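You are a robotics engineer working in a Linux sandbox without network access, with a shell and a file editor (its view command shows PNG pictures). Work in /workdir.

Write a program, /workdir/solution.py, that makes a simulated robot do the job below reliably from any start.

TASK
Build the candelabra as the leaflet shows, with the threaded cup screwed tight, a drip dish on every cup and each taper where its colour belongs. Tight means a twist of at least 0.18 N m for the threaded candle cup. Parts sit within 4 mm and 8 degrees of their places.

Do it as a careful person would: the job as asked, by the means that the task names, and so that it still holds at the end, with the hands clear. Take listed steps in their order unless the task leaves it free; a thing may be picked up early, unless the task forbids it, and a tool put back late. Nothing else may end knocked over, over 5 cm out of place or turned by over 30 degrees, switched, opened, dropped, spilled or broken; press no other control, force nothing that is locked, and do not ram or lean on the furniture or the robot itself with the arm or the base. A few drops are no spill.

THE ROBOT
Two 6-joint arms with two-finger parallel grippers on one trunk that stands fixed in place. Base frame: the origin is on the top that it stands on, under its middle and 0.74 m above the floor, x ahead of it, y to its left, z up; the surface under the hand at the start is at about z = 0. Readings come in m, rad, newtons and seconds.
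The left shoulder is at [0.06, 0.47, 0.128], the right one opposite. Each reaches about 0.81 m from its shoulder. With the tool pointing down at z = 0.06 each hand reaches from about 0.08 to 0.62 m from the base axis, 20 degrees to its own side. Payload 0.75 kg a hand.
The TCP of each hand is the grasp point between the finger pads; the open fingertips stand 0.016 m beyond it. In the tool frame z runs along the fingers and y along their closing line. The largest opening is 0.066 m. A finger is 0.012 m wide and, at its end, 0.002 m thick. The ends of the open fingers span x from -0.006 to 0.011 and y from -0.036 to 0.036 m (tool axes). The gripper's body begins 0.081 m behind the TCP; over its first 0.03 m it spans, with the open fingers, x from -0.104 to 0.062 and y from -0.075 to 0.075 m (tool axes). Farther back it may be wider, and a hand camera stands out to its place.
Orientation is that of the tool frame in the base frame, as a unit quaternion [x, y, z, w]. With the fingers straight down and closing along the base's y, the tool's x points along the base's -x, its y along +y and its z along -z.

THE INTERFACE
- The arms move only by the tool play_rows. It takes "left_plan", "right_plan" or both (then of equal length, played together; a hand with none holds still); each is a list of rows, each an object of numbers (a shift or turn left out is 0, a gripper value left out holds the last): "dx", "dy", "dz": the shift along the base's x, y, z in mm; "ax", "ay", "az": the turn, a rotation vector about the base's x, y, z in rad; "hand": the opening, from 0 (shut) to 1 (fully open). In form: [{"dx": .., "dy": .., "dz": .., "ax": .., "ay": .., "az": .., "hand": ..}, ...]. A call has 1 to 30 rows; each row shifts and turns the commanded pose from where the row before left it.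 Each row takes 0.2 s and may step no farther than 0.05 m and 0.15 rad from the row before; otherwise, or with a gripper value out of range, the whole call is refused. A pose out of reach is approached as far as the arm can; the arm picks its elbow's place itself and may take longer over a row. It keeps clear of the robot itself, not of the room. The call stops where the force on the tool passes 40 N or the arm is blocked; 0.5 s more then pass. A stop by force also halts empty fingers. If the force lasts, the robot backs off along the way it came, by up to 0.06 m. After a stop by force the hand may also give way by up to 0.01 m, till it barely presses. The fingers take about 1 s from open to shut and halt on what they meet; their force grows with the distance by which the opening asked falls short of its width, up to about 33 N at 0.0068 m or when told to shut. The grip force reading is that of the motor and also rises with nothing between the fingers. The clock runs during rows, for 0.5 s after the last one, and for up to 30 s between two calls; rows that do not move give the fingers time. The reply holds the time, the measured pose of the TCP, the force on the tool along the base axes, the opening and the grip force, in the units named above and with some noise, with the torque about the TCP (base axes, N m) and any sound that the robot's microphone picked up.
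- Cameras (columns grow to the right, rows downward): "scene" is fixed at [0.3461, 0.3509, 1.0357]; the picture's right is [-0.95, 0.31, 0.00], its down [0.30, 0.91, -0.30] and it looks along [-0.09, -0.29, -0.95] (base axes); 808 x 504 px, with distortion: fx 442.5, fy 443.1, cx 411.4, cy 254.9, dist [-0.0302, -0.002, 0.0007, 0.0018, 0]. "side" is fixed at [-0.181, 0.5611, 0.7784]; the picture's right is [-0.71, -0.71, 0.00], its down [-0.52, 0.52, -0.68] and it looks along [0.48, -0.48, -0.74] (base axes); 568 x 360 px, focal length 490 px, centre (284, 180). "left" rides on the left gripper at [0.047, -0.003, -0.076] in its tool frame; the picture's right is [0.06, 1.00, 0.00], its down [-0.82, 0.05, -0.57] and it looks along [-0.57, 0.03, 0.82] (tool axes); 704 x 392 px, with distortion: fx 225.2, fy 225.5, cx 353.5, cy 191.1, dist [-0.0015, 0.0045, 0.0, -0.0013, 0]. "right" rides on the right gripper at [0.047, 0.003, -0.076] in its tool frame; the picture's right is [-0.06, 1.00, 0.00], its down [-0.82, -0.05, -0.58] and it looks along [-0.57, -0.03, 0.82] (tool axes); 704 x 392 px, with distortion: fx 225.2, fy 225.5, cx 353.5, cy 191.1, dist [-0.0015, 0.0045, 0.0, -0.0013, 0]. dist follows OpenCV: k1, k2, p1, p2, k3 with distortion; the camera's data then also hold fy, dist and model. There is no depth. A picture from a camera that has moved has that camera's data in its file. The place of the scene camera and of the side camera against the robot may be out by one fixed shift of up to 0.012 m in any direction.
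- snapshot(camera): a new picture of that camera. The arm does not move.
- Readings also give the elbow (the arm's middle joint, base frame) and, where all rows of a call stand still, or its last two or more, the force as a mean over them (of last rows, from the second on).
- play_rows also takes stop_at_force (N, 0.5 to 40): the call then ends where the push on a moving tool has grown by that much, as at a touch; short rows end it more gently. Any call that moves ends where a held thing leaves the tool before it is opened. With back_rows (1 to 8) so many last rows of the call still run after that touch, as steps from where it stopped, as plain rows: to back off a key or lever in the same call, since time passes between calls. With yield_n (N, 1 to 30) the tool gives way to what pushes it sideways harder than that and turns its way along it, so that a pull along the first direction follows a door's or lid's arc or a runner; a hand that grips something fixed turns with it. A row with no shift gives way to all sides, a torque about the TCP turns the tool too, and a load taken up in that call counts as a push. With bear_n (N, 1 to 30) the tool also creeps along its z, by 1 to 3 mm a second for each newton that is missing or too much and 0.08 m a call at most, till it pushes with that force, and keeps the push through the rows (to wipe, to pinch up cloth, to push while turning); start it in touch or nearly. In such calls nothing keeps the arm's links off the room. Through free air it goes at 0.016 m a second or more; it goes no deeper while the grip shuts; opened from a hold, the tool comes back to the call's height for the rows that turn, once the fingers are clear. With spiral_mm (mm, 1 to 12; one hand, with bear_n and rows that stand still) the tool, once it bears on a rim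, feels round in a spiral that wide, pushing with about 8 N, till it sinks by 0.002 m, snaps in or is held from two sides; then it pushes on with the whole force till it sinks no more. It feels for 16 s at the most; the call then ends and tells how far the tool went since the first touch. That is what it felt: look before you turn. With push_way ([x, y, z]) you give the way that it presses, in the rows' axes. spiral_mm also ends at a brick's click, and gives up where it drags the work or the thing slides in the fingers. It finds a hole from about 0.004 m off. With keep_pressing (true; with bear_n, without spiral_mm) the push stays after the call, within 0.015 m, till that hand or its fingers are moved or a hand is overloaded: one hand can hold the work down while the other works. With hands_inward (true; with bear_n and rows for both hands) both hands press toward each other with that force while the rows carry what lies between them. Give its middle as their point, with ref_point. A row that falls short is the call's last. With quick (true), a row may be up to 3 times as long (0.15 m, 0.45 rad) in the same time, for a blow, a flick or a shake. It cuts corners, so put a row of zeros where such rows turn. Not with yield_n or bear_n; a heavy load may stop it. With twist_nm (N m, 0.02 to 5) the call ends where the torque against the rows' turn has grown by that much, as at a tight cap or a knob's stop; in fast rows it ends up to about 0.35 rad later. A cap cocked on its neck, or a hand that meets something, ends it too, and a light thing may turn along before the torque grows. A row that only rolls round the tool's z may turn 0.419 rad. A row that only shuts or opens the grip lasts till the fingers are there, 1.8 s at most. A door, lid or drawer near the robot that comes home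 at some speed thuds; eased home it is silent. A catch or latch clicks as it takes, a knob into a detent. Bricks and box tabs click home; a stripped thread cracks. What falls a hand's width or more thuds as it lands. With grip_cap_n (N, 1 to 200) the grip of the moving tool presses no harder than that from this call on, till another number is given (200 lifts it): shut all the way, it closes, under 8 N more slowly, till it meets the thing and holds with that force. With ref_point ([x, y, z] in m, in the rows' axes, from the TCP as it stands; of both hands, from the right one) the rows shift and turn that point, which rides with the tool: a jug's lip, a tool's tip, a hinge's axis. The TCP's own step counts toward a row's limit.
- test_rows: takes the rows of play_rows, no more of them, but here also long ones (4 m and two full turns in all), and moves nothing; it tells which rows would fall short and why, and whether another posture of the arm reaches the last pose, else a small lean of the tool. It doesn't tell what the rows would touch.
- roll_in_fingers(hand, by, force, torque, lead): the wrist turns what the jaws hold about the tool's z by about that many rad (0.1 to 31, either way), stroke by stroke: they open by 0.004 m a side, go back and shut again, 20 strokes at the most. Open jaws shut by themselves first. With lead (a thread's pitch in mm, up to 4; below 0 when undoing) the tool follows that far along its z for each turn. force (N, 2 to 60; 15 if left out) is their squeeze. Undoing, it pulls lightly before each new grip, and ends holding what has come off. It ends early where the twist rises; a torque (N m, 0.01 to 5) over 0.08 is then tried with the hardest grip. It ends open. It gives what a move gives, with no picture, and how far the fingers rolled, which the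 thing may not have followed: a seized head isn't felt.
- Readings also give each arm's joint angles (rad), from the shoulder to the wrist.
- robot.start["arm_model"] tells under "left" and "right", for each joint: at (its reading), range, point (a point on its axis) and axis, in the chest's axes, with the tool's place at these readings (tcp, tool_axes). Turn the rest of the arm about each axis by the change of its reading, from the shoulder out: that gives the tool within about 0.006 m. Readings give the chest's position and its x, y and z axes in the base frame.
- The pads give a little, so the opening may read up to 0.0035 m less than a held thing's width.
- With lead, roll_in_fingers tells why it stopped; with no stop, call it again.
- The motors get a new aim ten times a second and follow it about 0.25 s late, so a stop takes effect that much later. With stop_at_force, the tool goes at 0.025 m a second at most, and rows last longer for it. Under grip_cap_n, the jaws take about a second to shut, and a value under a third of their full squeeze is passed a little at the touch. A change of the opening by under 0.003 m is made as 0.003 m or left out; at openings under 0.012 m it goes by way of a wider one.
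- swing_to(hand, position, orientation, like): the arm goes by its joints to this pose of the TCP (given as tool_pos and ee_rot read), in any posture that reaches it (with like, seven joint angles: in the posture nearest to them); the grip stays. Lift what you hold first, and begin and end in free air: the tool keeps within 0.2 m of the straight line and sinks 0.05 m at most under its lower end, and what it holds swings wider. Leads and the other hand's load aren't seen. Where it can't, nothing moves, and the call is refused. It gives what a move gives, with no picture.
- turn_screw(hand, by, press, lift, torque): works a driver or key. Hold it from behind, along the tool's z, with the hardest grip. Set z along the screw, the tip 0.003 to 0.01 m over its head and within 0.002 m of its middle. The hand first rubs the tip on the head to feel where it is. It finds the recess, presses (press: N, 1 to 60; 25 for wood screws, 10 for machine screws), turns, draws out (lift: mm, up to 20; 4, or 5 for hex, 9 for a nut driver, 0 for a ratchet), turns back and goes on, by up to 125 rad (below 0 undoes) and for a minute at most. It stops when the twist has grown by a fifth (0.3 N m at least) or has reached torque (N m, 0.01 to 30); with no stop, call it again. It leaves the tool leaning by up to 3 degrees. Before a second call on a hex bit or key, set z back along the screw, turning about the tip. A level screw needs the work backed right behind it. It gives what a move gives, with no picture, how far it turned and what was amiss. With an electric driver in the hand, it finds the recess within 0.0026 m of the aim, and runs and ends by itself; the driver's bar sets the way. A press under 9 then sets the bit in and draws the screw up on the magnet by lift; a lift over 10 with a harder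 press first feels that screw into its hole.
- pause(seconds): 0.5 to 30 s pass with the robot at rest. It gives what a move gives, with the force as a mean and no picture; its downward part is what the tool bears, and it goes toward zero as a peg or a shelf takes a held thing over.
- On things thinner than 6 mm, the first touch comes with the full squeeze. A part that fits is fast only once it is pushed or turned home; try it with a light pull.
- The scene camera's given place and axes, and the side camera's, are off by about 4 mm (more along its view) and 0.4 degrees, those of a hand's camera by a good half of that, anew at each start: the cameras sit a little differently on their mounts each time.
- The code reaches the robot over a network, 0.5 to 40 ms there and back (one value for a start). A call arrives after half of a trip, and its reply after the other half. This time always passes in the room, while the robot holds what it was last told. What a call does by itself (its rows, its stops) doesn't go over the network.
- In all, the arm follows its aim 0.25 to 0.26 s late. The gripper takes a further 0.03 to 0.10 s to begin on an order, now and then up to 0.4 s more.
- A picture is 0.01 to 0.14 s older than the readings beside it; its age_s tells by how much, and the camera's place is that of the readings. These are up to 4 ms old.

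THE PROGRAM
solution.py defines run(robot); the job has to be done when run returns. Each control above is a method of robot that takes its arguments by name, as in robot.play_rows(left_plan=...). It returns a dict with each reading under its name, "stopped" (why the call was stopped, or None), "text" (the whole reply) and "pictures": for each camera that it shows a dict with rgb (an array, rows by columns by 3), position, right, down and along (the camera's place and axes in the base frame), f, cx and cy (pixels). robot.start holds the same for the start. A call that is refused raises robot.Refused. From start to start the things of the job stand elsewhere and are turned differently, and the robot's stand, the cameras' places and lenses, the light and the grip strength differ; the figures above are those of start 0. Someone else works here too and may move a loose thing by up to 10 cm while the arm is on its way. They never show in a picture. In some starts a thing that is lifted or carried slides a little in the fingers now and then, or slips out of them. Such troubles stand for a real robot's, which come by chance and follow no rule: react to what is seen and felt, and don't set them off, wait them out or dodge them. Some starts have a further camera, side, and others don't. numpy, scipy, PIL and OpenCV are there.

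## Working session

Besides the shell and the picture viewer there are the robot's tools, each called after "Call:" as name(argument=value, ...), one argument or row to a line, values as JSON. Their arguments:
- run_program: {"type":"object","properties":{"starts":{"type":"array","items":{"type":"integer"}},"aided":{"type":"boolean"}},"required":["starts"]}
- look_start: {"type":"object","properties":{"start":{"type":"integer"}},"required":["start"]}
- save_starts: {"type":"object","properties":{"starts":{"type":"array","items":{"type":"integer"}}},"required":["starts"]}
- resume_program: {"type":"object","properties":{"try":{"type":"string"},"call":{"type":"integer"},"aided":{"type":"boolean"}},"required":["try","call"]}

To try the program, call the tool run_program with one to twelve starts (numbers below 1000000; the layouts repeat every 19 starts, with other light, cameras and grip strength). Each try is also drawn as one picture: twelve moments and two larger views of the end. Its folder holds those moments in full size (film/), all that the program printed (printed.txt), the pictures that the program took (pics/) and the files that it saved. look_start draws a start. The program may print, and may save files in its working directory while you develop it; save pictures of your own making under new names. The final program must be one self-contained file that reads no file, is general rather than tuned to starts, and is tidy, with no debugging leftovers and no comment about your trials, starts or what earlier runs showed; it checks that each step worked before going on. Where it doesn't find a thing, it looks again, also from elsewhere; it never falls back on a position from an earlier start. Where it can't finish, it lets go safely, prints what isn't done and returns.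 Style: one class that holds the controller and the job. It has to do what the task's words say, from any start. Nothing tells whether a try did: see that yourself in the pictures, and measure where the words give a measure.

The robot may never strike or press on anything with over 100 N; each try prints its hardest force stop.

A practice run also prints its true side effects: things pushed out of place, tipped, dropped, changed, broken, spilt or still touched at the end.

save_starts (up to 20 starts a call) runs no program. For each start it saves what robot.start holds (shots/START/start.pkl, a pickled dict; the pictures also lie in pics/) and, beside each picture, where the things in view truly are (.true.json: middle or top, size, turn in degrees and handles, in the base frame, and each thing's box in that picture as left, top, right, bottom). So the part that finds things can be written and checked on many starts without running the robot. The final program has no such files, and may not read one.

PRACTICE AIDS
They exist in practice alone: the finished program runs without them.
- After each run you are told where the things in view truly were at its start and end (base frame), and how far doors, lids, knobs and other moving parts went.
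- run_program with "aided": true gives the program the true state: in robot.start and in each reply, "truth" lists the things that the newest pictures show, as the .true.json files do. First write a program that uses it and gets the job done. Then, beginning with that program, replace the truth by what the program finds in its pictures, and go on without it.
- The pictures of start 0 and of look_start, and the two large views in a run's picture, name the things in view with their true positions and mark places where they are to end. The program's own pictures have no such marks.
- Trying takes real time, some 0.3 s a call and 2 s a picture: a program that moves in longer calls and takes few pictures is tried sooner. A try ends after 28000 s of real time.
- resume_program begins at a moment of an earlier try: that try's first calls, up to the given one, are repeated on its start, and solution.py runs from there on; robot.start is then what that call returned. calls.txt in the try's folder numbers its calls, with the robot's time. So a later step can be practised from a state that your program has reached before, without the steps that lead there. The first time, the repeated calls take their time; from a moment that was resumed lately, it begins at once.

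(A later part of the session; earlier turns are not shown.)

```bash
cd /workdir && wc -l src/*.py && cat build.sh && cat src/p1.py
```

```text
   41 src/dev.py
  162 src/p1.py
  265 src/p2.py
  139 src/p3.py
  254 src/p4.py
  244 src/p5.py
  260 src/p6.py
 1365 total
#!/bin/bash
cd /workdir; if [ "$1" = final ]; then cat src/p?.py > solution.py; else cat src/p?.py src/dev.py $1 > solution.py; fi; python -c "import ast;ast.parse(open('solution.py').read())"
"""Builds the candelabra of the leaflet with a two-armed robot.

The parts are found by their colour and outline, and their known shapes are then fitted to the edges
in the pictures.  One Kalman filter holds the poses of the parts together with the errors of the arms
and cameras, so that a hand can be steered by what its own camera sees.
"""
from functools import lru_cache
from itertools import combinations
from types import SimpleNamespace as Record

import cv2
import numpy as np
from scipy.spatial import cKDTree
from scipy.spatial.transform import Rotation

MM = 0.001
DEGREE = np.pi / 180

# The arms: waist, shoulder, elbow, forearm roll, wrist pitch, wrist roll.
UPPER_ARM = np.array([0.0595, 0.0, 0.3])
FOREARM = 0.3
HAND_LENGTH = 0.2
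JOINT_LOW = np.array([-2.6, -1.6, 0.5, -2.4, 0.3, -2.9])
JOINT_HIGH = np.array([2.6, 1.15, 2.95, 2.4, 2.1, 2.9])
JOINT_FRICTION = np.array([2, 15, 3, 1, 2, 3]) * 0.001  # rad by which a moving joint trails its aim
JOINT_SCATTER = np.array([1.2, 2, 1.5, 2, 2, 1.5]) * 0.001  # rad by which it misses where it is to stop
FULL_OPENING = 66 * MM
FINGERTIP = 16 * MM
ROW_UNITS = np.array([1000, 1000, 1000, 1, 1, 1])

# Errors of an arm: joint offsets, sag, backlash, a part that wanders with the posture, base and tool.
ARM_SPREAD = 0.001 * np.array([25, 25, 25, 30, 30, 60, 8, 15, 30, 30, 2, 2, 2, 2, 2, 2,
                               2, 2, 3, 4, 4, 5, 4, 4, 3, 2, 2, 2])
BACKLASH, WANDER, BASE, TOOL = slice(10, 16), slice(16, 22), slice(22, 25), slice(25, 28)

# Colours as stretches between two values of log red/green, log blue/green and log brightness, all
# taken against the green of the table.
COLOURS = {
    "table": [((0.02, 0.01, -0.5), (0.0, 0.0, 0.0)), ((-0.03, -0.02, 0.0), (0.06, 0.03, 0.35))],
    "grey": [((0.19, 0.10, -0.1), (0.26, 0.13, 0.5))],
    "dark": [((0.22, 0.13, -1.2), (0.23, 0.13, -0.3))],
    "white": [((0.25, 0.11, 0.45), (0.26, 0.14, 0.9))],
    "blue": [((0.04, 0.28, 0.1), (0.14, 0.22, 0.0)), ((0.04, 0.27, 0.5), (0.17, 0.19, 0.45))],
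    "pink": [((0.64, 0.17, 0.0), (0.38, 0.18, 0.4)), ((0.64, 0.17, 0.2), (0.48, 0.14, -0.2))],
    "cream": [((0.32, 0.0, 0.1), (0.29, 0.07, 0.7))],
    "brass": [((0.52, -0.42, 0.1), (0.3, -0.1, 0.6)), ((0.45, -0.3, -0.2), (0.32, -0.14, -0.1)),
              ((0.48, -0.42, 0.4), (0.3, -0.3, 0.5))],
    "wood": [((0.54, -0.13, 0.0), (0.42, -0.05, -0.3)), ((0.52, -0.14, 0.2), (0.38, -0.06, 0.4))],
}
COLOUR_SPREAD = np.array([0.05, 0.05, 0.22], np.float32)

TABLE = ((-0.07, 0.72), (-0.6, 0.62))  # the stretch of x and of y in which things are looked for
THINGS = [("leaflet", "white"), ("foot", "brass"), ("long arm", "brass"), ("short arm", "brass"), ("cup", "brass"),
          ("bead", "white"), ("collar", "blue"), ("taper", "pink"), ("taper", "pink"), ("taper", "blue"),
          ("taper", "blue"), ("taper", "cream"), ("rack", "wood"), *[("dish", "grey")] * 5]

# How a part is held: its width there, the heights on its axis at which it may be taken, and how far
# behind the fingertips that place lies (mm).
GRIPS = {"foot": (40, (62,), 10), "long arm": (36, (11,), 7), "short arm": (36, (11,), 7), "bead": (40, (12,), 8),
         "collar": (44, (6.5,), 3.5), "cup": (27, (35,), 9), "dish": (54, (6.5,), 3.5), "taper": (19, (80, 100), 14)}
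GRIP_FORCE = 20
HOVER = 60 * MM
TIGHTENING_TORQUE = 0.28


def shift(x, y, z):
    pose = np.eye(4)
    pose[:3, 3] = x, y, z
    return pose


def turn(x, y, z):
    """The pose that turns by the given rotation vector."""
    pose = np.eye(4)
    pose[:3, :3] = cv2.Rodrigues(np.array([x, y, z], float))[0]
    return pose


def inverse(pose):
    return np.linalg.inv(pose)


def moved(pose, points):
    return points @ pose[:3, :3].T + pose[:3, 3]


def nudged(pose, twist):
    """The pose shifted by twist[:3] and turned about its own origin by twist[3:]."""
    result = turn(*twist[3:]) @ pose
    result[:3, 3] = pose[:3, 3] + twist[:3]
    return result


def difference(pose, other):
    """The twist that nudges `other` into `pose`."""
    rotation = Rotation.from_matrix(pose[:3, :3] @ other[:3, :3].T)
    return np.r_[pose[:3, 3] - other[:3, 3], rotation.as_rotvec()]


def carry(lever):
    """The matrix that moves a twist's point of reference by the lever."""
    matrix = np.eye(6)
    matrix[:3, 3:] = np.cross(lever, np.eye(3))
    return matrix


def both(pose):
    """The matrix that turns both halves of a twist as the pose does."""
    return np.kron(np.eye(2), pose[:3, :3])


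def spread(across, up=0.0, tilt=0.0, spin=0.0):
    """Standard deviations of a twist, given in mm and degrees."""
    return np.array([across * MM, across * MM, up * MM, tilt * DEGREE, tilt * DEGREE, spin * DEGREE])


def pointing(tilt):
    """The tool with its fingers down, leaning by `tilt` towards +x, closing along y."""
    return turn(0, np.pi - tilt, 0)


def arm_chain(shoulder, angles):
    """The tool's pose, and a point on and the direction of each joint's axis."""
    waist = turn(0, 0, angles[0])
    elbow = shoulder + moved(waist @ turn(0, angles[1], 0), UPPER_ARM)
    forearm = waist @ turn(0, angles[1] + angles[2], 0) @ turn(0, 0, angles[3])
    wrist = elbow + FOREARM * forearm[:3, 2]
    tool = forearm @ turn(0, angles[4], 0) @ turn(0, 0, angles[5])
    tool[:3, 3] = wrist + HAND_LENGTH * tool[:3, 2]
    points = np.array([shoulder, shoulder, elbow, wrist, wrist, wrist])
    axes = np.array([waist[:3, 2], waist[:3, 1], waist[:3, 1], forearm[:3, 2], forearm[:3, 1], tool[:3, 2]])
    return tool, points, axes


def arm_jacobian(tool, points, axes):
    return np.vstack([np.cross(axes, tool[:3, 3] - points).T, axes.T])


def arm_angles(shoulder, tool):
    """The joint angles for a pose of the tool; a pose too far away gives the stretched arm."""
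    x, y, z = tool[:3, 3] - HAND_LENGTH * tool[:3, 2] - shoulder
    upper, kink = np.hypot(UPPER_ARM[0], UPPER_ARM[2]), np.arctan2(UPPER_ARM[0], UPPER_ARM[2])
    cosine = (x * x + y * y + z * z - upper ** 2 - FOREARM ** 2) / (2 * upper * FOREARM)
    bend = np.arccos(min(max(cosine, -1.0), 1.0))
    waist = np.arctan2(y, x)
    lean = np.arctan2(np.hypot(x, y), z) - np.arctan2(FOREARM * np.sin(bend), upper + FOREARM * np.cos(bend))
    rest = (turn(0, 0, waist) @ turn(0, lean + bend, 0)).T @ tool
    return np.array([waist, lean - kink, bend + kink, np.arctan2(rest[1, 2], rest[0, 2]),
                     np.arccos(min(max(rest[2, 2], -1.0), 1.0)), np.arctan2(rest[2, 1], -rest[2, 0])])


def gravity_load(tool, points, axes):
    """Rough torques of the links' own weight about shoulder, elbow, forearm roll and wrist pitch."""
    masses = (((points[1] + points[2]) / 2, 0.8, 2), ((points[2] + points[3]) / 2, 0.7, 3),
              (points[3] + 0.08 * tool[:3, 2], 0.9, 6))
    load = np.zeros(6)
    for middle, mass, joints in masses:
        lever = middle - points[:joints]
        load[:joints] += 9.81 * mass * (lever[:, 0] * axes[:joints, 1] - lever[:, 1] * axes[:joints, 0])
    return load[1:5]
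```

```bash
cd /workdir && cat src/p2.py
```

```text
def ring(radius, z, count=40):
    angles = np.arange(count) * 2 * np.pi / count
    return np.c_[radius * np.cos(angles), radius * np.sin(angles), np.full(count, z)]


def lathe(profile, count=40):
    return np.array([ring(radius, z, count) for radius, z in profile])


def square_ring(half, z):
    points = ring(1, z)
    points[:, :2] *= half / np.abs(points[:, :2]).max(axis=1, keepdims=True)
    return points


def octagon(half, flat, z):
    quarter = [np.array([[half, -flat, z], [half, flat, z]])]
    return np.vstack([moved(turn(0, 0, side * np.pi / 2), quarter[0]) for side in range(4)])


def prism(sections):
    """A closed solid through rectangles (x0, x1, y0, y1, z)."""
    rings = np.array([[[x1, y0, z], [x1, y1, z], [x0, y1, z], [x0, y0, z]] for x0, x1, y0, y1, z in sections], float)
    return np.array([np.tile(rings[0].mean(axis=0), (4, 1)), *rings, np.tile(rings[-1].mean(axis=0), (4, 1))])


def branch_lofts(reach):
    """An arm of the candelabra: a hub with a square hole, two curved rods and two cups."""
    hub = np.array([square_ring(8.25, 18.1), square_ring(8.25, 2), square_ring(10.25, 0), ring(17.2, 0),
                    ring(17.2, 18.1), square_ring(8.25, 18.1)])
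    cup = lathe([(0, 0), (8.5, 0), (8.5, 11.3), (19.1, 18.7), (19.1, 20.2), (13.5, 20.2), (13.5, 46),
                 (10.6, 46), (10.6, 22), (0, 22)], 32)
    along = np.r_[17 + (reach - 17) * np.array([0, 0.12, 0.25, 0.4, 0.55, 0.7]), reach - 8]
    heights = np.array([11.9, 16, 19.6, 17.4, 13.3, 9.9, 7])
    slopes = np.arctan(np.gradient(heights, along))
    rod = np.array([moved(shift(x, 0, z) @ turn(0, np.pi / 2 - slope, 0), ring(3.75, 0, 16))
                    for x, z, slope in zip(along, heights, slopes)])
    return [hub, cup + [reach, 0, 0], cup - [reach, 0, 0], rod, rod * [-1, -1, 1]]


def lofts_of(kind):
    """The surfaces of a kind of thing in mm, each a stack of closed rings."""
    if kind in ("long arm", "short arm"):
        return branch_lofts(110 if kind == "long arm" else 80)
    if kind.endswith("finger") or kind.endswith("fingertip"):
        lofts = [prism([(-11.9, 20.3, 0, 27.9, -44), (-1.8, 8.15, 0, 1.75, 16)]),
                 prism([(-16, 28, 0, 34, -66), (-14, 28, 0, 34, -52), (-11, 17, 0, 34, -40)])]
        if kind.endswith("tip"):
            lofts = [prism([(-8.2, 15.8, 0, 18.3, -22), (-1.8, 8.15, 0, 1.75, 16)])[1:]]
        return lofts if kind.startswith("first") else [(loft * [1, -1, 1])[:, ::-1] for loft in lofts]
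    return {
        "foot": [lathe([(0, 0), (56, 0), (66.3, 6.2), (56, 12.5), (56, 17.5), (13.8, 37.4), (12.5, 47), (20, 62.2),
                        (12.3, 74.8), (12.3, 77.8), (19.1, 82.5), (19.1, 87.6), (0, 87.6)], 48)],
        "post": [np.array([octagon(7.95, 6.5, 0), octagon(7.95, 6.5, 63.4), octagon(5.9, 4.4, 67.7),
                           octagon(0, 0, 67.7)]), lathe([(3.7, 67.7), (3.7, 80.7), (2, 82), (0, 82)], 16)],
        "bead": [lathe([(10.6, 24), (10.6, 0), (16.5, 0), (19.7, 6), (20.3, 12), (19.7, 18), (16.5, 24), (10.6, 24)])],
        "collar": [lathe([(10.8, 9.6), (10.8, 0), (21.9, 0), (21.9, 9.6), (10.8, 9.6)])],
        "cup": [lathe([(0, 10), (3.5, 10), (3.5, 1.5), (5.4, 0), (14.9, 0), (14.9, 13.2), (19, 17.1), (19, 20.2),
                       (13.55, 20.2), (13.55, 46), (10.6, 46), (10.6, 22), (0, 22)])],
        "dish": [lathe([(14.6, 1.6), (14.6, 0), (17, 0), (27.3, 8.7), (24.9, 8.7), (23.6, 4.8), (21.8, 2.7),
                        (19.5, 1.7), (14.6, 1.6)])],
        "taper": [lathe([(0, 0), (10, 0), (9.1, 106), (1.6, 120), (0, 120)], 32)],
        "rack": [prism([(-23.5, 23.5, -130, 130, 0), (-23.5, 23.5, -130, 130, 30)])],
        "leaflet": [prism([(0, 3, -210, 210, 0), (155, 158, -210, 210, 252)])],
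        "trunk": [np.concatenate([lathe([(0, 0), (50, 0), (50, 35), (35, 80)], 16),
                                  lathe([(35, 600), (0, 600)], 16) - [165, 0, 0]])],
    }[kind]


def surface_points(corners, spacing):
    """Points at about the given spacing on quadrilaterals."""
    points = []
    for a, b, c, d in corners:
        counts = [int(np.linalg.norm(side) / spacing) + 2 for side in (np.maximum(abs(b - a), abs(c - d)), d - a)]
        u, v = np.linspace(0, 1, counts[0])[:, None, None], np.linspace(0, 1, counts[1])[None, :, None]
        points.append(((a + u * (b - a)) * (1 - v) + (d + u * (c - d)) * v).reshape(-1, 3))
    points = np.vstack(points)
    return points[np.unique(np.round(points / spacing), axis=0, return_index=True)[1]]


@lru_cache(maxsize=None)
def shape_of(kind):
    """The mesh of a kind of thing in metres, with its edges and a cloud of points on its surface."""
    vertices, quads = np.zeros((0, 3)), []
    for loft in lofts_of(kind):
        index = len(vertices) + np.arange(loft.shape[0] * loft.shape[1]).reshape(loft.shape[:2])
        after = np.roll(index, -1, axis=1)
        quads.append(np.stack([index[:-1], after[:-1], after[1:], index[1:]], axis=-1).reshape(-1, 4))
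        vertices = np.vstack([vertices, loft.reshape(-1, 3) * MM])
    quads = np.vstack(quads)
    corners = vertices[quads]
    normals = np.cross(corners[:, 2] - corners[:, 0], corners[:, 3] - corners[:, 1])
    normals /= np.linalg.norm(normals, axis=1, keepdims=True)
    same = np.unique(np.round(vertices * 1e6) + 0.0, axis=0, return_inverse=True)[1].ravel()
    ends = np.c_[quads.ravel(), np.roll(quads, -1, axis=1).ravel()]
    key = same[ends].min(axis=1) * len(vertices) + same[ends].max(axis=1)
    order = np.argsort(key, kind="stable")
    order = order[same[ends[order, 0]] != same[ends[order, 1]]]
    shared = np.flatnonzero(np.diff(key[order]) == 0)
    faces = np.c_[order[shared], order[shared + 1]] // 4
    creased = (normals[faces[:, 0]] * normals[faces[:, 1]]).sum(axis=1) < np.cos(28 * DEGREE)
    low, high = vertices.min(axis=0), vertices.max(axis=0)
    return Record(vertices=vertices, quads=quads, normals=normals, centres=corners.mean(axis=1), faces=faces,
                  edges=ends[order[shared]], creased=creased, middle=(low + high) / 2,
                  radius=np.linalg.norm(high - low) / 2,
                  cloud=surface_points(corners, (10 if kind in ("leaflet", "trunk") else 4) * MM))


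def make_view(picture):
    """A picture with its lens, its gradients and its colours against the table's green."""
    rgb = picture["rgb"].astype(np.float32)
    image, soft = cv2.GaussianBlur(rgb, (0, 0), 0.7), cv2.GaussianBlur(rgb, (0, 0), 1.2)
    across, down = cv2.Sobel(soft, -1, 1, 0) / 8, cv2.Sobel(soft, -1, 0, 1) / 8
    red, green, blue = np.moveaxis(np.log(image + 5), 2, 0)
    tints = np.dstack([red - green, blue - green, green])
    table = (tints[..., 0] < -0.1) & (tints[..., 1] < -0.05) & (tints[..., 1] > -0.45)
    tints -= np.median(tints[table], axis=0) if table.mean() > 0.01 else np.float32([-0.25, -0.17, 5.0])
    return Record(image=image, tints=tints, size=np.array(rgb.shape[1::-1]), colours={},
                  gradients=np.dstack([(a * b).sum(axis=2) for a, b in ((across, across), (across, down), (down, down))]),
                  focal=np.array([picture["f"], picture.get("fy", picture["f"])]),
                  centre=np.array([picture["cx"], picture["cy"]]) - 0.5, lens=np.array(picture.get("dist", np.zeros(5))))


def camera_pose(picture):
    pose = shift(*picture["position"])
    left, _, right = np.linalg.svd(np.array([picture["right"], picture["down"], picture["along"]], float).T)
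    pose[:3, :3] = left @ right
    return pose


def colour_map(view, colour):
    """For each pixel, how likely it shows the colour rather than the table or anything else."""
    def closeness(name):
        nearest = np.inf
        for start, end in np.float32(COLOURS[name]) / COLOUR_SPREAD:
            offset, way = view.tints / COLOUR_SPREAD - start, end - start
            offset -= np.clip(offset @ way / (way @ way), 0, 1)[..., None] * way
            nearest = np.minimum(nearest, np.einsum("ijk,ijk->ij", offset, offset))
        return np.exp(-nearest / 2)

    if "table" not in view.colours:
        view.colours["table"] = closeness("table")
    if colour not in view.colours:
        own = closeness(colour)
        view.colours[colour] = own / (own + view.colours["table"] + 0.08)
    return view.colours[colour]


def project(view, points):
    """The pixels of points that are given in the camera's frame."""
    depth = np.maximum(points[..., 2], 1e-3)
    x, y = points[..., 0] / depth, points[..., 1] / depth
    k1, k2, p1, p2, k3 = view.lens
    square = np.minimum(x * x + y * y, 4)
    gain = 1 + square * (k1 + square * (k2 + square * k3))
    return np.stack([x * gain + 2 * p1 * x * y + p2 * (square + 2 * x * x),
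                     y * gain + 2 * p2 * x * y + p1 * (square + 2 * y * y)], axis=-1) * view.focal + view.centre


def in_picture(view, points, border=4):
    pixels = project(view, points)
    return (points[..., 2] > 0.02) & (pixels > border).all(axis=-1) & (pixels < view.size - border - 1).all(axis=-1)


def sample(image, pixels):
    return cv2.remap(image, np.float32(pixels), None, cv2.INTER_LINEAR, borderMode=cv2.BORDER_CONSTANT)


def screen(shape, pose):
    """The faces of a shape that look at the camera; `pose` is in the camera's frame."""
    normals = shape.normals @ pose[:3, :3].T
    corners = moved(pose, shape.vertices)[shape.quads]
    offsets = (normals * corners.mean(axis=1)).sum(axis=1)
    front = (offsets < 0) & (corners[..., 2] > 0.005).all(axis=1)
    flat = corners[front, :, :2] / corners[front, :, 2:]
    return Record(flat=flat, low=flat.min(axis=1), high=flat.max(axis=1), normals=normals[front], offsets=offsets[front])


def hidden(screens, points):
    """Which points, given in the camera's frame, lie behind one of the screens."""
    result = np.zeros(len(points), bool)
    flat = points[:, :2] / points[:, 2:]
    for faces in screens:
        if not len(faces.flat):
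            continue
        near = np.flatnonzero(((flat > faces.low.min(axis=0)) & (flat < faces.high.max(axis=0))).all(axis=1) & ~result)
        x, y = flat[near, :1], flat[near, 1:]
        point, face = np.nonzero((x >= faces.low[:, 0]) & (x <= faces.high[:, 0])
                                 & (y >= faces.low[:, 1]) & (y <= faces.high[:, 1]))
        point, corners = near[point], faces.flat[face]
        sides, arrows = np.roll(corners, -1, axis=1) - corners, flat[point, None] - corners
        inside = (sides[..., 0] * arrows[..., 1] - sides[..., 1] * arrows[..., 0] <= 1e-12).all(axis=1)
        share = faces.offsets[face] / np.minimum((points[point] * faces.normals[face]).sum(axis=1), -1e-12)
        result[point[inside & ((1 - share) * np.linalg.norm(points[point], axis=1) > 1.2 * MM)]] = True
    return result


def contour(view, shape, pose, screens, most=400):
    """Visible points on a shape's silhouette and creases, with their outward normals in the picture."""
    front = ((inverse(pose)[:3, 3] - shape.centres) * shape.normals).sum(axis=1)[shape.faces] > 0
    rim = front[:, 0] != front[:, 1]
    vertices = moved(pose, shape.vertices)
    chosen = np.flatnonzero((rim | front[:, 0] & shape.creased) & (vertices[shape.edges, 2] > 0.02).all(axis=1))
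    ends = project(view, vertices)[shape.edges[chosen]]
    lengths = np.minimum(np.linalg.norm(ends[:, 1] - ends[:, 0], axis=1), 400) + 1e-9
    step = max(2.0, lengths.sum() / most / 2)
    marks = np.arange(step / 2, lengths.sum(), step)
    which = np.searchsorted(np.cumsum(lengths), marks)
    share = ((np.cumsum(lengths)[which] - marks) / lengths[which])[:, None]
    chosen = chosen[which]
    start, end = vertices[shape.edges[chosen, 0]], vertices[shape.edges[chosen, 1]]
    points = start * share + end * (1 - share)
    keep = in_picture(view, points)
    keep[keep] = ~hidden([screen(shape, pose), *screens], points[keep])
    chosen, points, tangents = chosen[keep], points[keep], (end - start)[keep]
    pixels = project(view, points)
    normals = (project(view, points + 1e-3 * tangents) - pixels)[:, ::-1] * [1, -1]
    normals /= np.linalg.norm(normals, axis=1, keepdims=True) + 1e-12
    outward = shape.normals[shape.faces[chosen]].sum(axis=1) @ pose[:3, :3].T
    normals[((project(view, points + 1e-5 * outward) - pixels) * normals).sum(axis=1) < 0] *= -1
    beside = points + np.c_[2 * normals / view.focal * points[:, 2:], np.zeros(len(points))]
    return Record(points=moved(inverse(pose), points), normals=normals, rim=rim[chosen],
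                  outline=rim[chosen] & ~hidden([screen(shape, pose)], 3 * beside))


def likeness(view, colours, line, pixels):
    """Scores placings (rows of pixels) of a contour by the colour step and the edge along it."""
    inner, outer = sample(colours, pixels - 1.3 * line.normals), sample(colours, pixels + 1.7 * line.normals)
    x, y = line.normals.T
    strength = np.einsum("ijk,jk->ij", sample(view.gradients, pixels), np.float32(np.c_[x * x, 2 * x * y, y * y]))
    edge = np.sqrt(np.clip(strength, 0, 100)) / 10
    step = (inner - outer) @ line.outline / max(line.outline.sum(), 0.2 * len(x))
    return (step + edge[:, line.rim].sum(axis=1) / max(line.rim.sum(), 1)) / 2


def nearest_edges(view, pixels, normals, reach):
    """How far along its normal the likeliest edge lies from each pixel, and how strong that edge is."""
    steps = np.arange(-reach - 1, reach + 1.01, 0.5)
    lines = pixels[:, None] + steps[:, None] * normals[:, None]
    profile = sum(sample(view.image, lines + side * normals[:, None, ::-1] * [1, -1]) for side in (-1, 0, 1)) / 3
    slope = np.linalg.norm(profile[:, 2:] - profile[:, :-2], axis=2)
    before, peak, after, steps = slope[:, :-2], slope[:, 1:-1], slope[:, 2:], steps[2:-2]
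    merit = ((peak >= before) & (peak > after)) * np.minimum(peak, 40) * np.exp(-0.5 * (steps / (0.6 * reach)) ** 2)
    best = np.arange(len(merit)), merit.argmax(axis=1)
    fraction = (before - after)[best] / np.minimum((before - 2 * peak + after)[best], -1e-6)
    return steps[best[1]] + 0.25 * np.clip(fraction, -1, 1), np.where(merit[best] > 0, peak[best], 0)


def pixel_jacobian(view, pose, points):
    """How the pixels of a shape's points move with a twist of its pose."""
    seen = moved(pose, points)
    by_shift = np.stack([project(view, seen + 1e-6 * axis) - project(view, seen) for axis in np.eye(3)], axis=2) * 1e6
    return np.dstack([by_shift, np.cross((seen - pose[:3, 3])[:, None], by_shift)])


def edge_evidence(view, pose, line, reach):
    """The normal equations that pull a contour onto the picture's edges, and the share that lies on them."""
    pixels = project(view, moved(pose, line.points))
    gaps, strengths = nearest_edges(view, pixels, line.normals, reach)
    weights = np.clip((strengths - 3) / 12, 0, 1) / (1 + (gaps / (0.3 * reach)) ** 2) ** 2
    rows = np.einsum("ij,ijk->ik", line.normals, pixel_jacobian(view, pose, line.points))
    agreement = ((np.abs(gaps) < 0.9) & (strengths > 4))[line.rim].sum() / max(line.rim.sum(), 1)
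    return rows.T @ (rows * weights[:, None]), rows.T @ (gaps * weights), agreement, weights.mean()
```

```bash
cd /workdir && cat src/p3.py
```

```text
def rests_of(kind, fallen):
    """The poses in which a kind of thing may rest over the origin of the table."""
    def spun(pose, span, step):
        return [turn(0, 0, angle * DEGREE) @ pose for angle in np.arange(-span / 2, span / 2, step)]

    def lying(radius, length):
        return shift(-length / 2, 0, radius) @ turn(0, np.pi / 2, 0)

    upright = np.eye(4)
    rests = {"long arm": spun(upright, 180, 4), "short arm": spun(upright, 180, 5), "rack": spun(upright, 180, 4),
             "leaflet": spun(upright, 80, 2), "cup": spun(lying(19 * MM, 46 * MM), 360, 15) + [upright],
             "taper": [shift(0, 0, 8 * MM)]}.get(kind, [upright])
    if fallen:
        rests = rests + {"taper": spun(lying(10 * MM, 120 * MM), 360, 8),
                         "bead": spun(lying(20 * MM, 24 * MM), 180, 20)}.get(kind, [])
    return rests


def likely_poses(view, to_camera, colours, kind, rests, count):
    """The poses on the table in which a shape covers its colour best, and no more than that."""
    shape = shape_of(kind)
    step = (8 if kind == "leaflet" else 3) * MM
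    spots = np.stack(np.meshgrid(*[np.arange(low, high, step) for low, high in TABLE], [0.0]), axis=-1).reshape(-1, 3)
    inside = shape.cloud[np.linspace(0, len(shape.cloud) - 1, 48).astype(int)]
    nearby = cv2.dilate(colours, np.ones((7, 7), np.uint8))
    middles = moved(to_camera, spots + moved(rests[0], shape.middle) * [kind == "leaflet", 0, 1])
    pixels = np.clip(project(view, middles), 0, view.size - 1).astype(int)
    spots = spots[in_picture(view, middles, 0) & (nearby[pixels[:, 1], pixels[:, 0]] > 0.4)][:30000]
    if not len(spots):
        return []
    ways = ring(1, 0, 16)
    scores = []
    for rest in rests:
        cloud = moved(rest, shape.cloud)
        around = cloud[(cloud @ ways.T).argmax(axis=0)] + 9 * MM * ways
        probes = np.vstack([moved(rest, inside), around]) @ to_camera[:3, :3].T
        values = sample(colours, project(view, np.float32(moved(to_camera, spots)[:, None] + probes)))
        scores.append(values[:, :len(inside)].mean(axis=1) - 0.8 * values[:, len(inside):].mean(axis=1))
    best, scores, poses = np.argmax(scores, axis=0), np.max(scores, axis=0), []
    while len(poses) < count and scores.max() > 0.15:
        peak = scores.argmax()
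        poses.append(shift(*spots[peak]) @ rests[best[peak]])
        scores[np.linalg.norm(spots - spots[peak], axis=1) < 15 * MM] = 0
    return poses


def align(view, colours, shape, pose, prior, screens):
    """Fits a shape to the picture from a pose in the camera's frame that is known to the covariance `prior`."""
    line = contour(view, shape, pose, screens, most=150)
    if line.rim.sum() < 12:
        return None
    motion = pixel_jacobian(view, pose, line.points)
    values, vectors = np.linalg.eigh(prior)
    root, twist = vectors * np.sqrt(np.maximum(values, 0)), np.zeros(6)
    blur = np.sqrt(((motion @ root) ** 2).sum(axis=(1, 2)).mean())
    if blur > 1.2:
        pixels, random, draw = project(view, moved(pose, line.points)), np.random.default_rng(0), np.zeros(6)
        for scale, count in ((1.4, 60 * blur ** 2), (min(1.0, 4 / blur), 500), (min(0.5, 1.5 / blur), 300)):
            draws = np.vstack([draw, draw + scale * random.standard_normal((int(min(count, 6000)), 6))])
            shifts = np.float32(draws @ root.T) @ np.float32(motion.reshape(-1, 6).T)
            scores = likeness(view, colours, line, np.float32(pixels) + shifts.reshape(len(draws), -1, 2))
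            draw = draws[np.argmax(scores - 0.004 * (draws ** 2).sum(axis=1))]
        twist = root @ draw
    for reaches in ((4, 3, 3), (2, 2, 2)):
        line = contour(view, shape, nudged(pose, twist), screens)
        if line.rim.sum() < 12:
            return None
        for reach in reaches:
            weight, pull, agreement, support = edge_evidence(view, nudged(pose, twist), line, reach)
            pull = pull + weight @ twist
            twist = prior @ np.linalg.solve(np.eye(6) + weight @ prior, pull)
    pose = nudged(pose, twist)
    pixels = project(view, moved(pose, line.points))[None]
    inner = pixels[:, line.rim] - 1.5 * line.normals[line.rim]
    return Record(pose=pose, weight=weight, pull=pull - weight @ twist, agreement=agreement, size=line.rim.sum(),
                  support=support, score=likeness(view, colours, line, pixels)[0], colour=sample(colours, inner).mean(),
                  table=sample(view.colours["table"], inner).mean())


@lru_cache(maxsize=None)
def hand_spheres(opening):
    """Spheres (x, y, z, radius) that cover the gripper, for an opening in whole mm."""
    finger = shape_of("first finger").cloud
    finger = finger[np.unique(np.round(finger / (7 * MM)), axis=0, return_index=True)[1]]
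    finger = np.c_[finger + [0, opening * MM / 2, 0], np.zeros(len(finger))]
    spheres = [finger, finger * [1, -1, 1, 1], [[0, 0, z, 0.04] for z in (-0.14, -0.17, -0.2)]]
    for box in (((-32, 32), (-75, 75), (-125, -76)), ((-104, -30), (-28, 28), (-150, -81)),
                ((30, 66), (-25, 25), (-120, -66))):
        grid = np.meshgrid(*[np.linspace(low + 10, high - 10, (high - low) // 20 + 1) for low, high in box], [14])
        spheres.append(np.stack(grid, axis=-1).reshape(-1, 4) * MM)
    return np.vstack(spheres)


def link_spheres(points):
    """Spheres that cover the upper arm and the forearm."""
    centres = np.vstack([np.linspace(points[1], points[2], 8), np.linspace(points[2], points[3], 9)])
    return np.c_[centres, np.full(len(centres), 0.045)]


def placed(pose, spheres):
    return np.c_[moved(pose, spheres[:, :3]), spheres[:, 3]]


def clearance(obstacles, spheres, floor=0.0):
    """The smallest gap between the spheres and the obstacles or the table, up to some 40 mm."""
    gaps = obstacles.query(spheres[:, :3], distance_upper_bound=0.09)[0] - spheres[:, 3]
    return min(gaps.min(), (spheres[:, 2] - spheres[:, 3]).min() - floor, 0.04)


def strain(angles):
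    """How awkward a posture is; infinite beyond the joints' limits."""
    margins = np.minimum(angles - JOINT_LOW, JOINT_HIGH - angles)
    if margins.min() < 0:
        return np.inf
    return np.exp(-margins / 0.2).sum() + 0.15 * angles[3] ** 2 + 0.08 * angles[5] ** 2


def grasps_of(kind, upright=False):
    """The ways to hold a part: the tool's pose in the part's frame, and how much each is disliked."""
    _, heights, depth = GRIPS[kind]
    if upright:
        return [(shift(0, 0, heights[0] * MM) @ pointing(0) @ shift(0, 0, depth * MM - FINGERTIP), 0.0)]
    tilts = (-55, -45, -35, 0, 35, 45, 55, 90, -90) if kind == "cup" else (-20, 0, 15, 27, 40, 52)
    azimuths = range(-90, 90, 15) if kind.endswith("arm") else (0,)
    return [(turn(0, 0, azimuth * DEGREE) @ shift(0, 0, height * MM) @ pointing(tilt * DEGREE)
             @ shift(-2 * MM, 0, depth * MM - FINGERTIP),
             0.1 * rank + (kind != "cup") * ((tilt - 25) / 25) ** 2 + 0.5 * (azimuth / 90) ** 2)
            for rank, height in enumerate(heights) for tilt in tilts for azimuth in azimuths]


def spins_of(kind):
    """The turns about its own axis that leave a part as it is."""
    return [turn(0, 0, angle * DEGREE) for angle in range(0, 360, 180 if kind.endswith("arm") else 15)]


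def opening_for(kind):
    return min(GRIPS[kind][0] + 20, int(FULL_OPENING / MM))
```

```bash
cd /workdir && cat src/p4.py
```

```text
class CandelabraBuilder:
    """Controls the robot and builds the candelabra."""

    def __init__(self, robot):
        self.robot = robot
        self.state, self.covariance = np.zeros(0), np.zeros((0, 0))
        self.hands = [self.new_hand(name) for name in ("left", "right")]
        self.fixed_cameras = [self.new_body(name, local=camera_pose(picture), spreads=spread(8, 8, 0.5, 0.5))
                              for name, picture in robot.start["pictures"].items() if name in ("scene", "side")]
        self.things = [self.new_body(kind, colour=colour) for kind, colour in THINGS]
        self.trunk = self.new_body("trunk", local=np.eye(4))
        self.foot = self.named("foot")[0]
        self.post = self.new_body("post", self.foot, shift(0, 0, 88 * MM), spread(0, spin=30), "brass")
        self.things.append(self.post)
        self.steps = self.leaflet_steps()
        self.mirages = []

    # What is known: the poses of hands, cameras and things, in one filter.

    def new_states(self, spreads):
        index = slice(len(self.state), len(self.state) + len(spreads))
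        self.state = np.pad(self.state, (0, len(spreads)))
        self.covariance = np.pad(self.covariance, (0, len(spreads)))
        self.covariance[index, index] = np.diag(spreads ** 2)
        return index

    def new_body(self, kind, parent=None, local=None, spreads=np.zeros(6), colour=None):
        """A camera or thing at a pose in its parent's frame; without a pose it is yet to be found."""
        return Record(index=self.new_states(spreads), kind=kind, parent=parent, local=local, colour=colour)

    def new_hand(self, name):
        start = self.robot.start
        shoulder = np.add(start["chest position"], start["arm_model"][name]["point"][1])
        hand = Record(index=self.new_states(ARM_SPREAD), kind="hand", name=name, parent=None, shoulder=shoulder,
                      senses=np.array([-1, 1, 1, -1, 1, -1]) if name == "left" else np.ones(6), angles=None,
                      backlash=np.zeros(6), lead=np.zeros(6), bias=np.zeros(6))
        self.state[hand.index][BACKLASH] = 0.002
        hand.fingers = [self.new_body(kind, hand) for kind in ("first finger", "second finger")]
        self.read(hand, start)
        hand.command = hand.reading
        mount = inverse(arm_chain(shoulder, hand.angles)[0]) @ camera_pose(start["pictures"][name])
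        hand.camera = self.new_body(name, hand, mount, spread(4, 4, 0.2, 0.2))
        return hand

    def named(self, kind, colour=None):
        return [thing for thing in self.things if thing.kind == kind and colour in (None, thing.colour)]

    @staticmethod
    def lineage(body):
        """The body and all that it rests on."""
        bodies = [body]
        while bodies[-1].parent is not None:
            bodies.append(bodies[-1].parent)
        return bodies

    def is_built(self, thing):
        return self.lineage(thing)[-1] is self.foot

    def known(self):
        return [thing for thing in self.things
                if all(body.kind == "hand" or body.local is not None for body in self.lineage(thing))]

    @staticmethod
    def joint_errors(hand, angles):
        """The matrix that gives the errors of the joints from the first states of an arm."""
        sag = np.eye(6)[:, 1:5] * gravity_load(*arm_chain(hand.shoulder, angles))
        return np.hstack([np.eye(6), sag, -np.diag(hand.backlash), np.eye(6)])

    def true_chain(self, hand):
        errors = self.state[hand.index]
        angles = hand.angles + hand.joint_errors @ errors[:BASE.start]
        tool, points, axes = arm_chain(hand.shoulder + errors[BASE], angles)
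        return tool @ shift(*errors[TOOL]), points, axes

    def pose_of(self, body):
        if body is None:
            return np.eye(4)
        if body.kind == "hand":
            return self.true_chain(body)[0]
        return self.pose_of(body.parent) @ nudged(body.local, self.state[body.index])

    def jacobian_of(self, body):
        """How a body's pose changes with the state."""
        jacobian = np.zeros((6, len(self.state)))
        if body.kind == "hand":
            tool, points, axes = self.true_chain(body)
            jacobian[:, body.index] = np.hstack([arm_jacobian(tool, points, axes) @ body.joint_errors,
                                                 np.eye(6)[:, :3], both(tool)[:, :3]])
            return jacobian
        parent = self.pose_of(body.parent)
        if body.parent is not None:
            jacobian = carry((self.pose_of(body) - parent)[:3, 3]) @ self.jacobian_of(body.parent)
        jacobian[:, body.index] += both(parent)
        return jacobian

    def seen_from(self, camera, body):
        """A body's pose in the frame of a camera, and how that changes with the state."""
        eye, pose = self.pose_of(camera), self.pose_of(body)
        jacobian = self.jacobian_of(body) - carry((pose - eye)[:3, 3]) @ self.jacobian_of(camera)
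        return inverse(eye) @ pose, both(eye).T @ jacobian

    def attach(self, body, parent, pose, spreads):
        """Starts the estimate of a body anew, at a pose in the base frame."""
        body.parent, body.local = parent, inverse(self.pose_of(parent)) @ pose
        self.state[body.index] = self.covariance[body.index] = self.covariance[:, body.index] = 0
        self.loosen(body, spreads)

    def loosen(self, body, spreads):
        self.covariance[body.index, body.index] += np.diag(spreads ** 2)

    def absorb(self, camera, body, fit):
        """Corrects the state by a fitted pose, trusting it no further than the shape's model goes."""
        sight = fit.pose[:3, 3]
        floor = np.diag(spread(0.15, 0.15, 0.25, 0.25) ** 2) * (400 if body.kind in ("rack", "leaflet") else 1)
        floor[:3, :3] += 0.008 ** 2 * np.outer(sight, sight) + 0.0005 ** 2 * (sight @ sight) * np.eye(3)
        soften = np.linalg.inv(np.eye(6) + fit.weight @ floor)
        weight, pull, before = soften @ fit.weight, soften @ fit.pull, self.state
        for _ in range(3):
            pose, jacobian = self.seen_from(camera, body)
            shared = self.covariance @ jacobian.T
            gain = shared @ np.linalg.inv(np.eye(6) + weight @ jacobian @ shared)
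            self.state = before + gain @ (pull + weight @ (difference(fit.pose, pose) + jacobian @ (self.state - before)))
        self.covariance = self.covariance - gain @ weight @ shared.T
        self.covariance = (self.covariance + self.covariance.T) / 2

    # Looking.

    def view_of(self, camera):
        view = make_view(self.robot.snapshot(camera=camera.kind)["pictures"][camera.kind])
        view.camera, view.fits = camera, {}
        return view

    def screens(self, view):
        """What may hide something else from the view, by the id of each body."""
        to_camera = inverse(self.pose_of(view.camera))
        bodies = self.known() + (view.camera.parent.fingers if view.camera.parent else [])
        return {id(body): screen(shape_of(body.kind), to_camera @ self.pose_of(body)) for body in bodies}

    def confirm(self, view, body, screens=None):
        """Fits a known body to the view and, if it is there, learns from it."""
        others = [faces for key, faces in (screens or self.screens(view)).items() if key != id(body)]
        pose, jacobian = self.seen_from(view.camera, body)
        fit = view.fits[id(body)] = align(view, colour_map(view, body.colour), shape_of(body.kind), pose,
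                                          jacobian @ self.covariance @ jacobian.T, others)
        if fit is not None:
            fit.good = fit.agreement > 0.55 and fit.table < 0.35 and fit.colour > 0.15
            if fit.good:
                self.absorb(view.camera, body, fit)
        return fit is not None and fit.good

    def study(self, view, first=()):
        """Confirms the known things in a view, those given and the largest first."""
        to_camera = inverse(self.pose_of(view.camera))

        def apparent_size(thing):
            shape = shape_of(thing.kind)
            points = moved(to_camera @ self.pose_of(thing), shape.cloud[::10])
            return in_picture(view, points).mean() * min(shape.radius, 0.07) / np.linalg.norm(points.mean(axis=0))

        sizes = {id(thing): apparent_size(thing) for thing in self.known()}
        things = [thing for thing in self.known() if sizes[id(thing)] * view.focal[0] > 12
                  and (thing is not self.post or self.post_turn_known())]
        things.sort(key=lambda thing: (thing.kind in ("leaflet", "rack"), id(thing) not in map(id, first), -sizes[id(thing)]))
        for _ in range(2):
            screens = self.screens(view)
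            things = [thing for thing in things if not self.confirm(view, thing, screens)]

    def post_turn_known(self):
        return self.covariance[self.post.index, self.post.index][5, 5] < (10 * DEGREE) ** 2

    def shows(self, view, thing):
        """Whether the view bore out a thing, judged together with what is built on the same foot."""
        built = self.is_built(thing)
        fits = [view.fits.get(id(other)) for other in self.known()
                if other is thing or built and self.is_built(other)]
        return sum(fit.size * (1 if fit.good else -1) for fit in fits if fit is not None) > 0

    def look(self, hand, *wanted):
        """Takes a picture with a hand's camera; gives those of the wanted things that it doesn't show."""
        view = self.view_of(hand.camera)
        roots = [self.foot if self.is_built(thing) else thing for thing in wanted]
        self.study(view, roots)
        for thing, root in zip(wanted, roots):
            for doubt in (3, 9):
                if not self.shows(view, thing):
                    self.loosen(root, self.doubt_about(root, doubt))
                    self.study(view, [root])
        return [thing for thing in wanted if not self.shows(view, thing)]

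    def doubt_about(self, thing, size):
        """How a thing may have moved unseen, by about `size` mm."""
        if thing.parent is not None and thing.parent.kind == "hand":
            return np.array([size * MM, 0.1 * size * MM, size * MM, 0.5 * size * DEGREE, 2 * size * DEGREE, 0.5 * size * DEGREE])
        return self.resting_spread(thing, self.pose_of(thing), size, size / 2) * [1, 1, 0, 0.3, 0.3, 1]

    def claim(self, view, least=0.62, fallen=False):
        """Searches a view for all things that are missing."""
        for thing in self.missing():
            for score, fit, pose in self.detect(view, thing, fallen):
                mirage = any(kind == thing.kind and np.linalg.norm(place - pose[:3, 3]) < 0.02 for kind, place in self.mirages)
                if score > least and fit.agreement > 0.3 and not mirage:
                    self.attach(thing, None, pose, self.resting_spread(thing, pose, 60, 15))
                    self.absorb(view.camera, thing, fit)
                    break

    def missing(self):
        return [thing for thing in self.things if thing.local is None]

    def detect(self, view, thing, fallen=False):
        """Searches the whole table in the view for things of one kind; gives the poses, best first."""
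        eye, shape = self.pose_of(view.camera), shape_of(thing.kind)
        screens = self.screens(view)
        free = np.ones(view.size[::-1], np.float32)
        for faces in screens.values():
            for corners in project(view, np.dstack([faces.flat, np.ones(faces.flat.shape[:2])])):
                cv2.fillConvexPoly(free, np.int32(np.clip(corners, -4000, 4000) * 8), 0, shift=3)
        colours, found = colour_map(view, thing.colour) * free, []
        for pose in likely_poses(view, inverse(eye), colours, thing.kind, rests_of(thing.kind, fallen), 10):
            prior = both(eye).T @ np.diag(self.resting_spread(thing, pose, 4, 3) ** 2) @ both(eye)
            fit = align(view, colours, shape, inverse(eye) @ pose, prior, list(screens.values()))
            if fit is not None:
                found.append((fit.score, fit, eye @ fit.pose))
        return sorted(found, key=lambda entry: -entry[0])

    @staticmethod
    def resting_spread(thing, pose, across, spin):
        """How well a thing on the table is known; round things that stand upright have no spin."""
        if thing.kind == "taper":
            return spread(across, 1, 1.5, spin * (pose[2, 2] < 0.9))
        spins = thing.kind in ("long arm", "short arm", "rack", "leaflet") or pose[2, 2] < 0.9
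        return spread(across, 0.2, 0.2 if pose[2, 2] > 0.9 else 3, spin * spins)

    def read(self, hand, reply):
        """Takes in a hand's readings."""
        hand.reading = shift(*reply[hand.name + "_tool_pos"])
        hand.reading[:3, :3] = Rotation.from_quat(reply[hand.name + "_ee_rot"]).as_matrix()
        angles = np.array(reply[hand.name + "_joint angles"])[[0, 1, 3, 4, 5, 6]] * hand.senses
        tool, points, axes = arm_chain(hand.shoulder, angles)
        weights = np.array([12, 12, 12, 1.4, 1.4, 1.4])
        jacobian = arm_jacobian(tool, points, axes) * weights[:, None]
        angles += np.linalg.solve(jacobian.T @ jacobian + np.eye(6), jacobian.T @ (weights * difference(hand.reading, tool)))
        if hand.angles is not None:
            step = angles - hand.angles
            hand.backlash = np.clip(hand.backlash + step / 0.005, -1, 1)
            wander = np.arange(hand.index.start, hand.index.stop)[WANDER]
            kept = np.exp(-np.linalg.norm(step) / 0.5 - np.minimum(np.abs(step), 0.005) * 6)
            self.state[wander] *= kept
            self.covariance[wander] *= kept[:, None]
            self.covariance[:, wander] *= kept
            self.covariance[wander, wander] += (1 - kept ** 2) * ARM_SPREAD[WANDER] ** 2
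        hand.angles, hand.joint_errors = angles, self.joint_errors(hand, angles)
        hand.gap = reply[hand.name + "_finger_gap"]
        for finger, side in zip(hand.fingers, (1, -1)):
            finger.local = shift(0, side * hand.gap / 2, 0)
```

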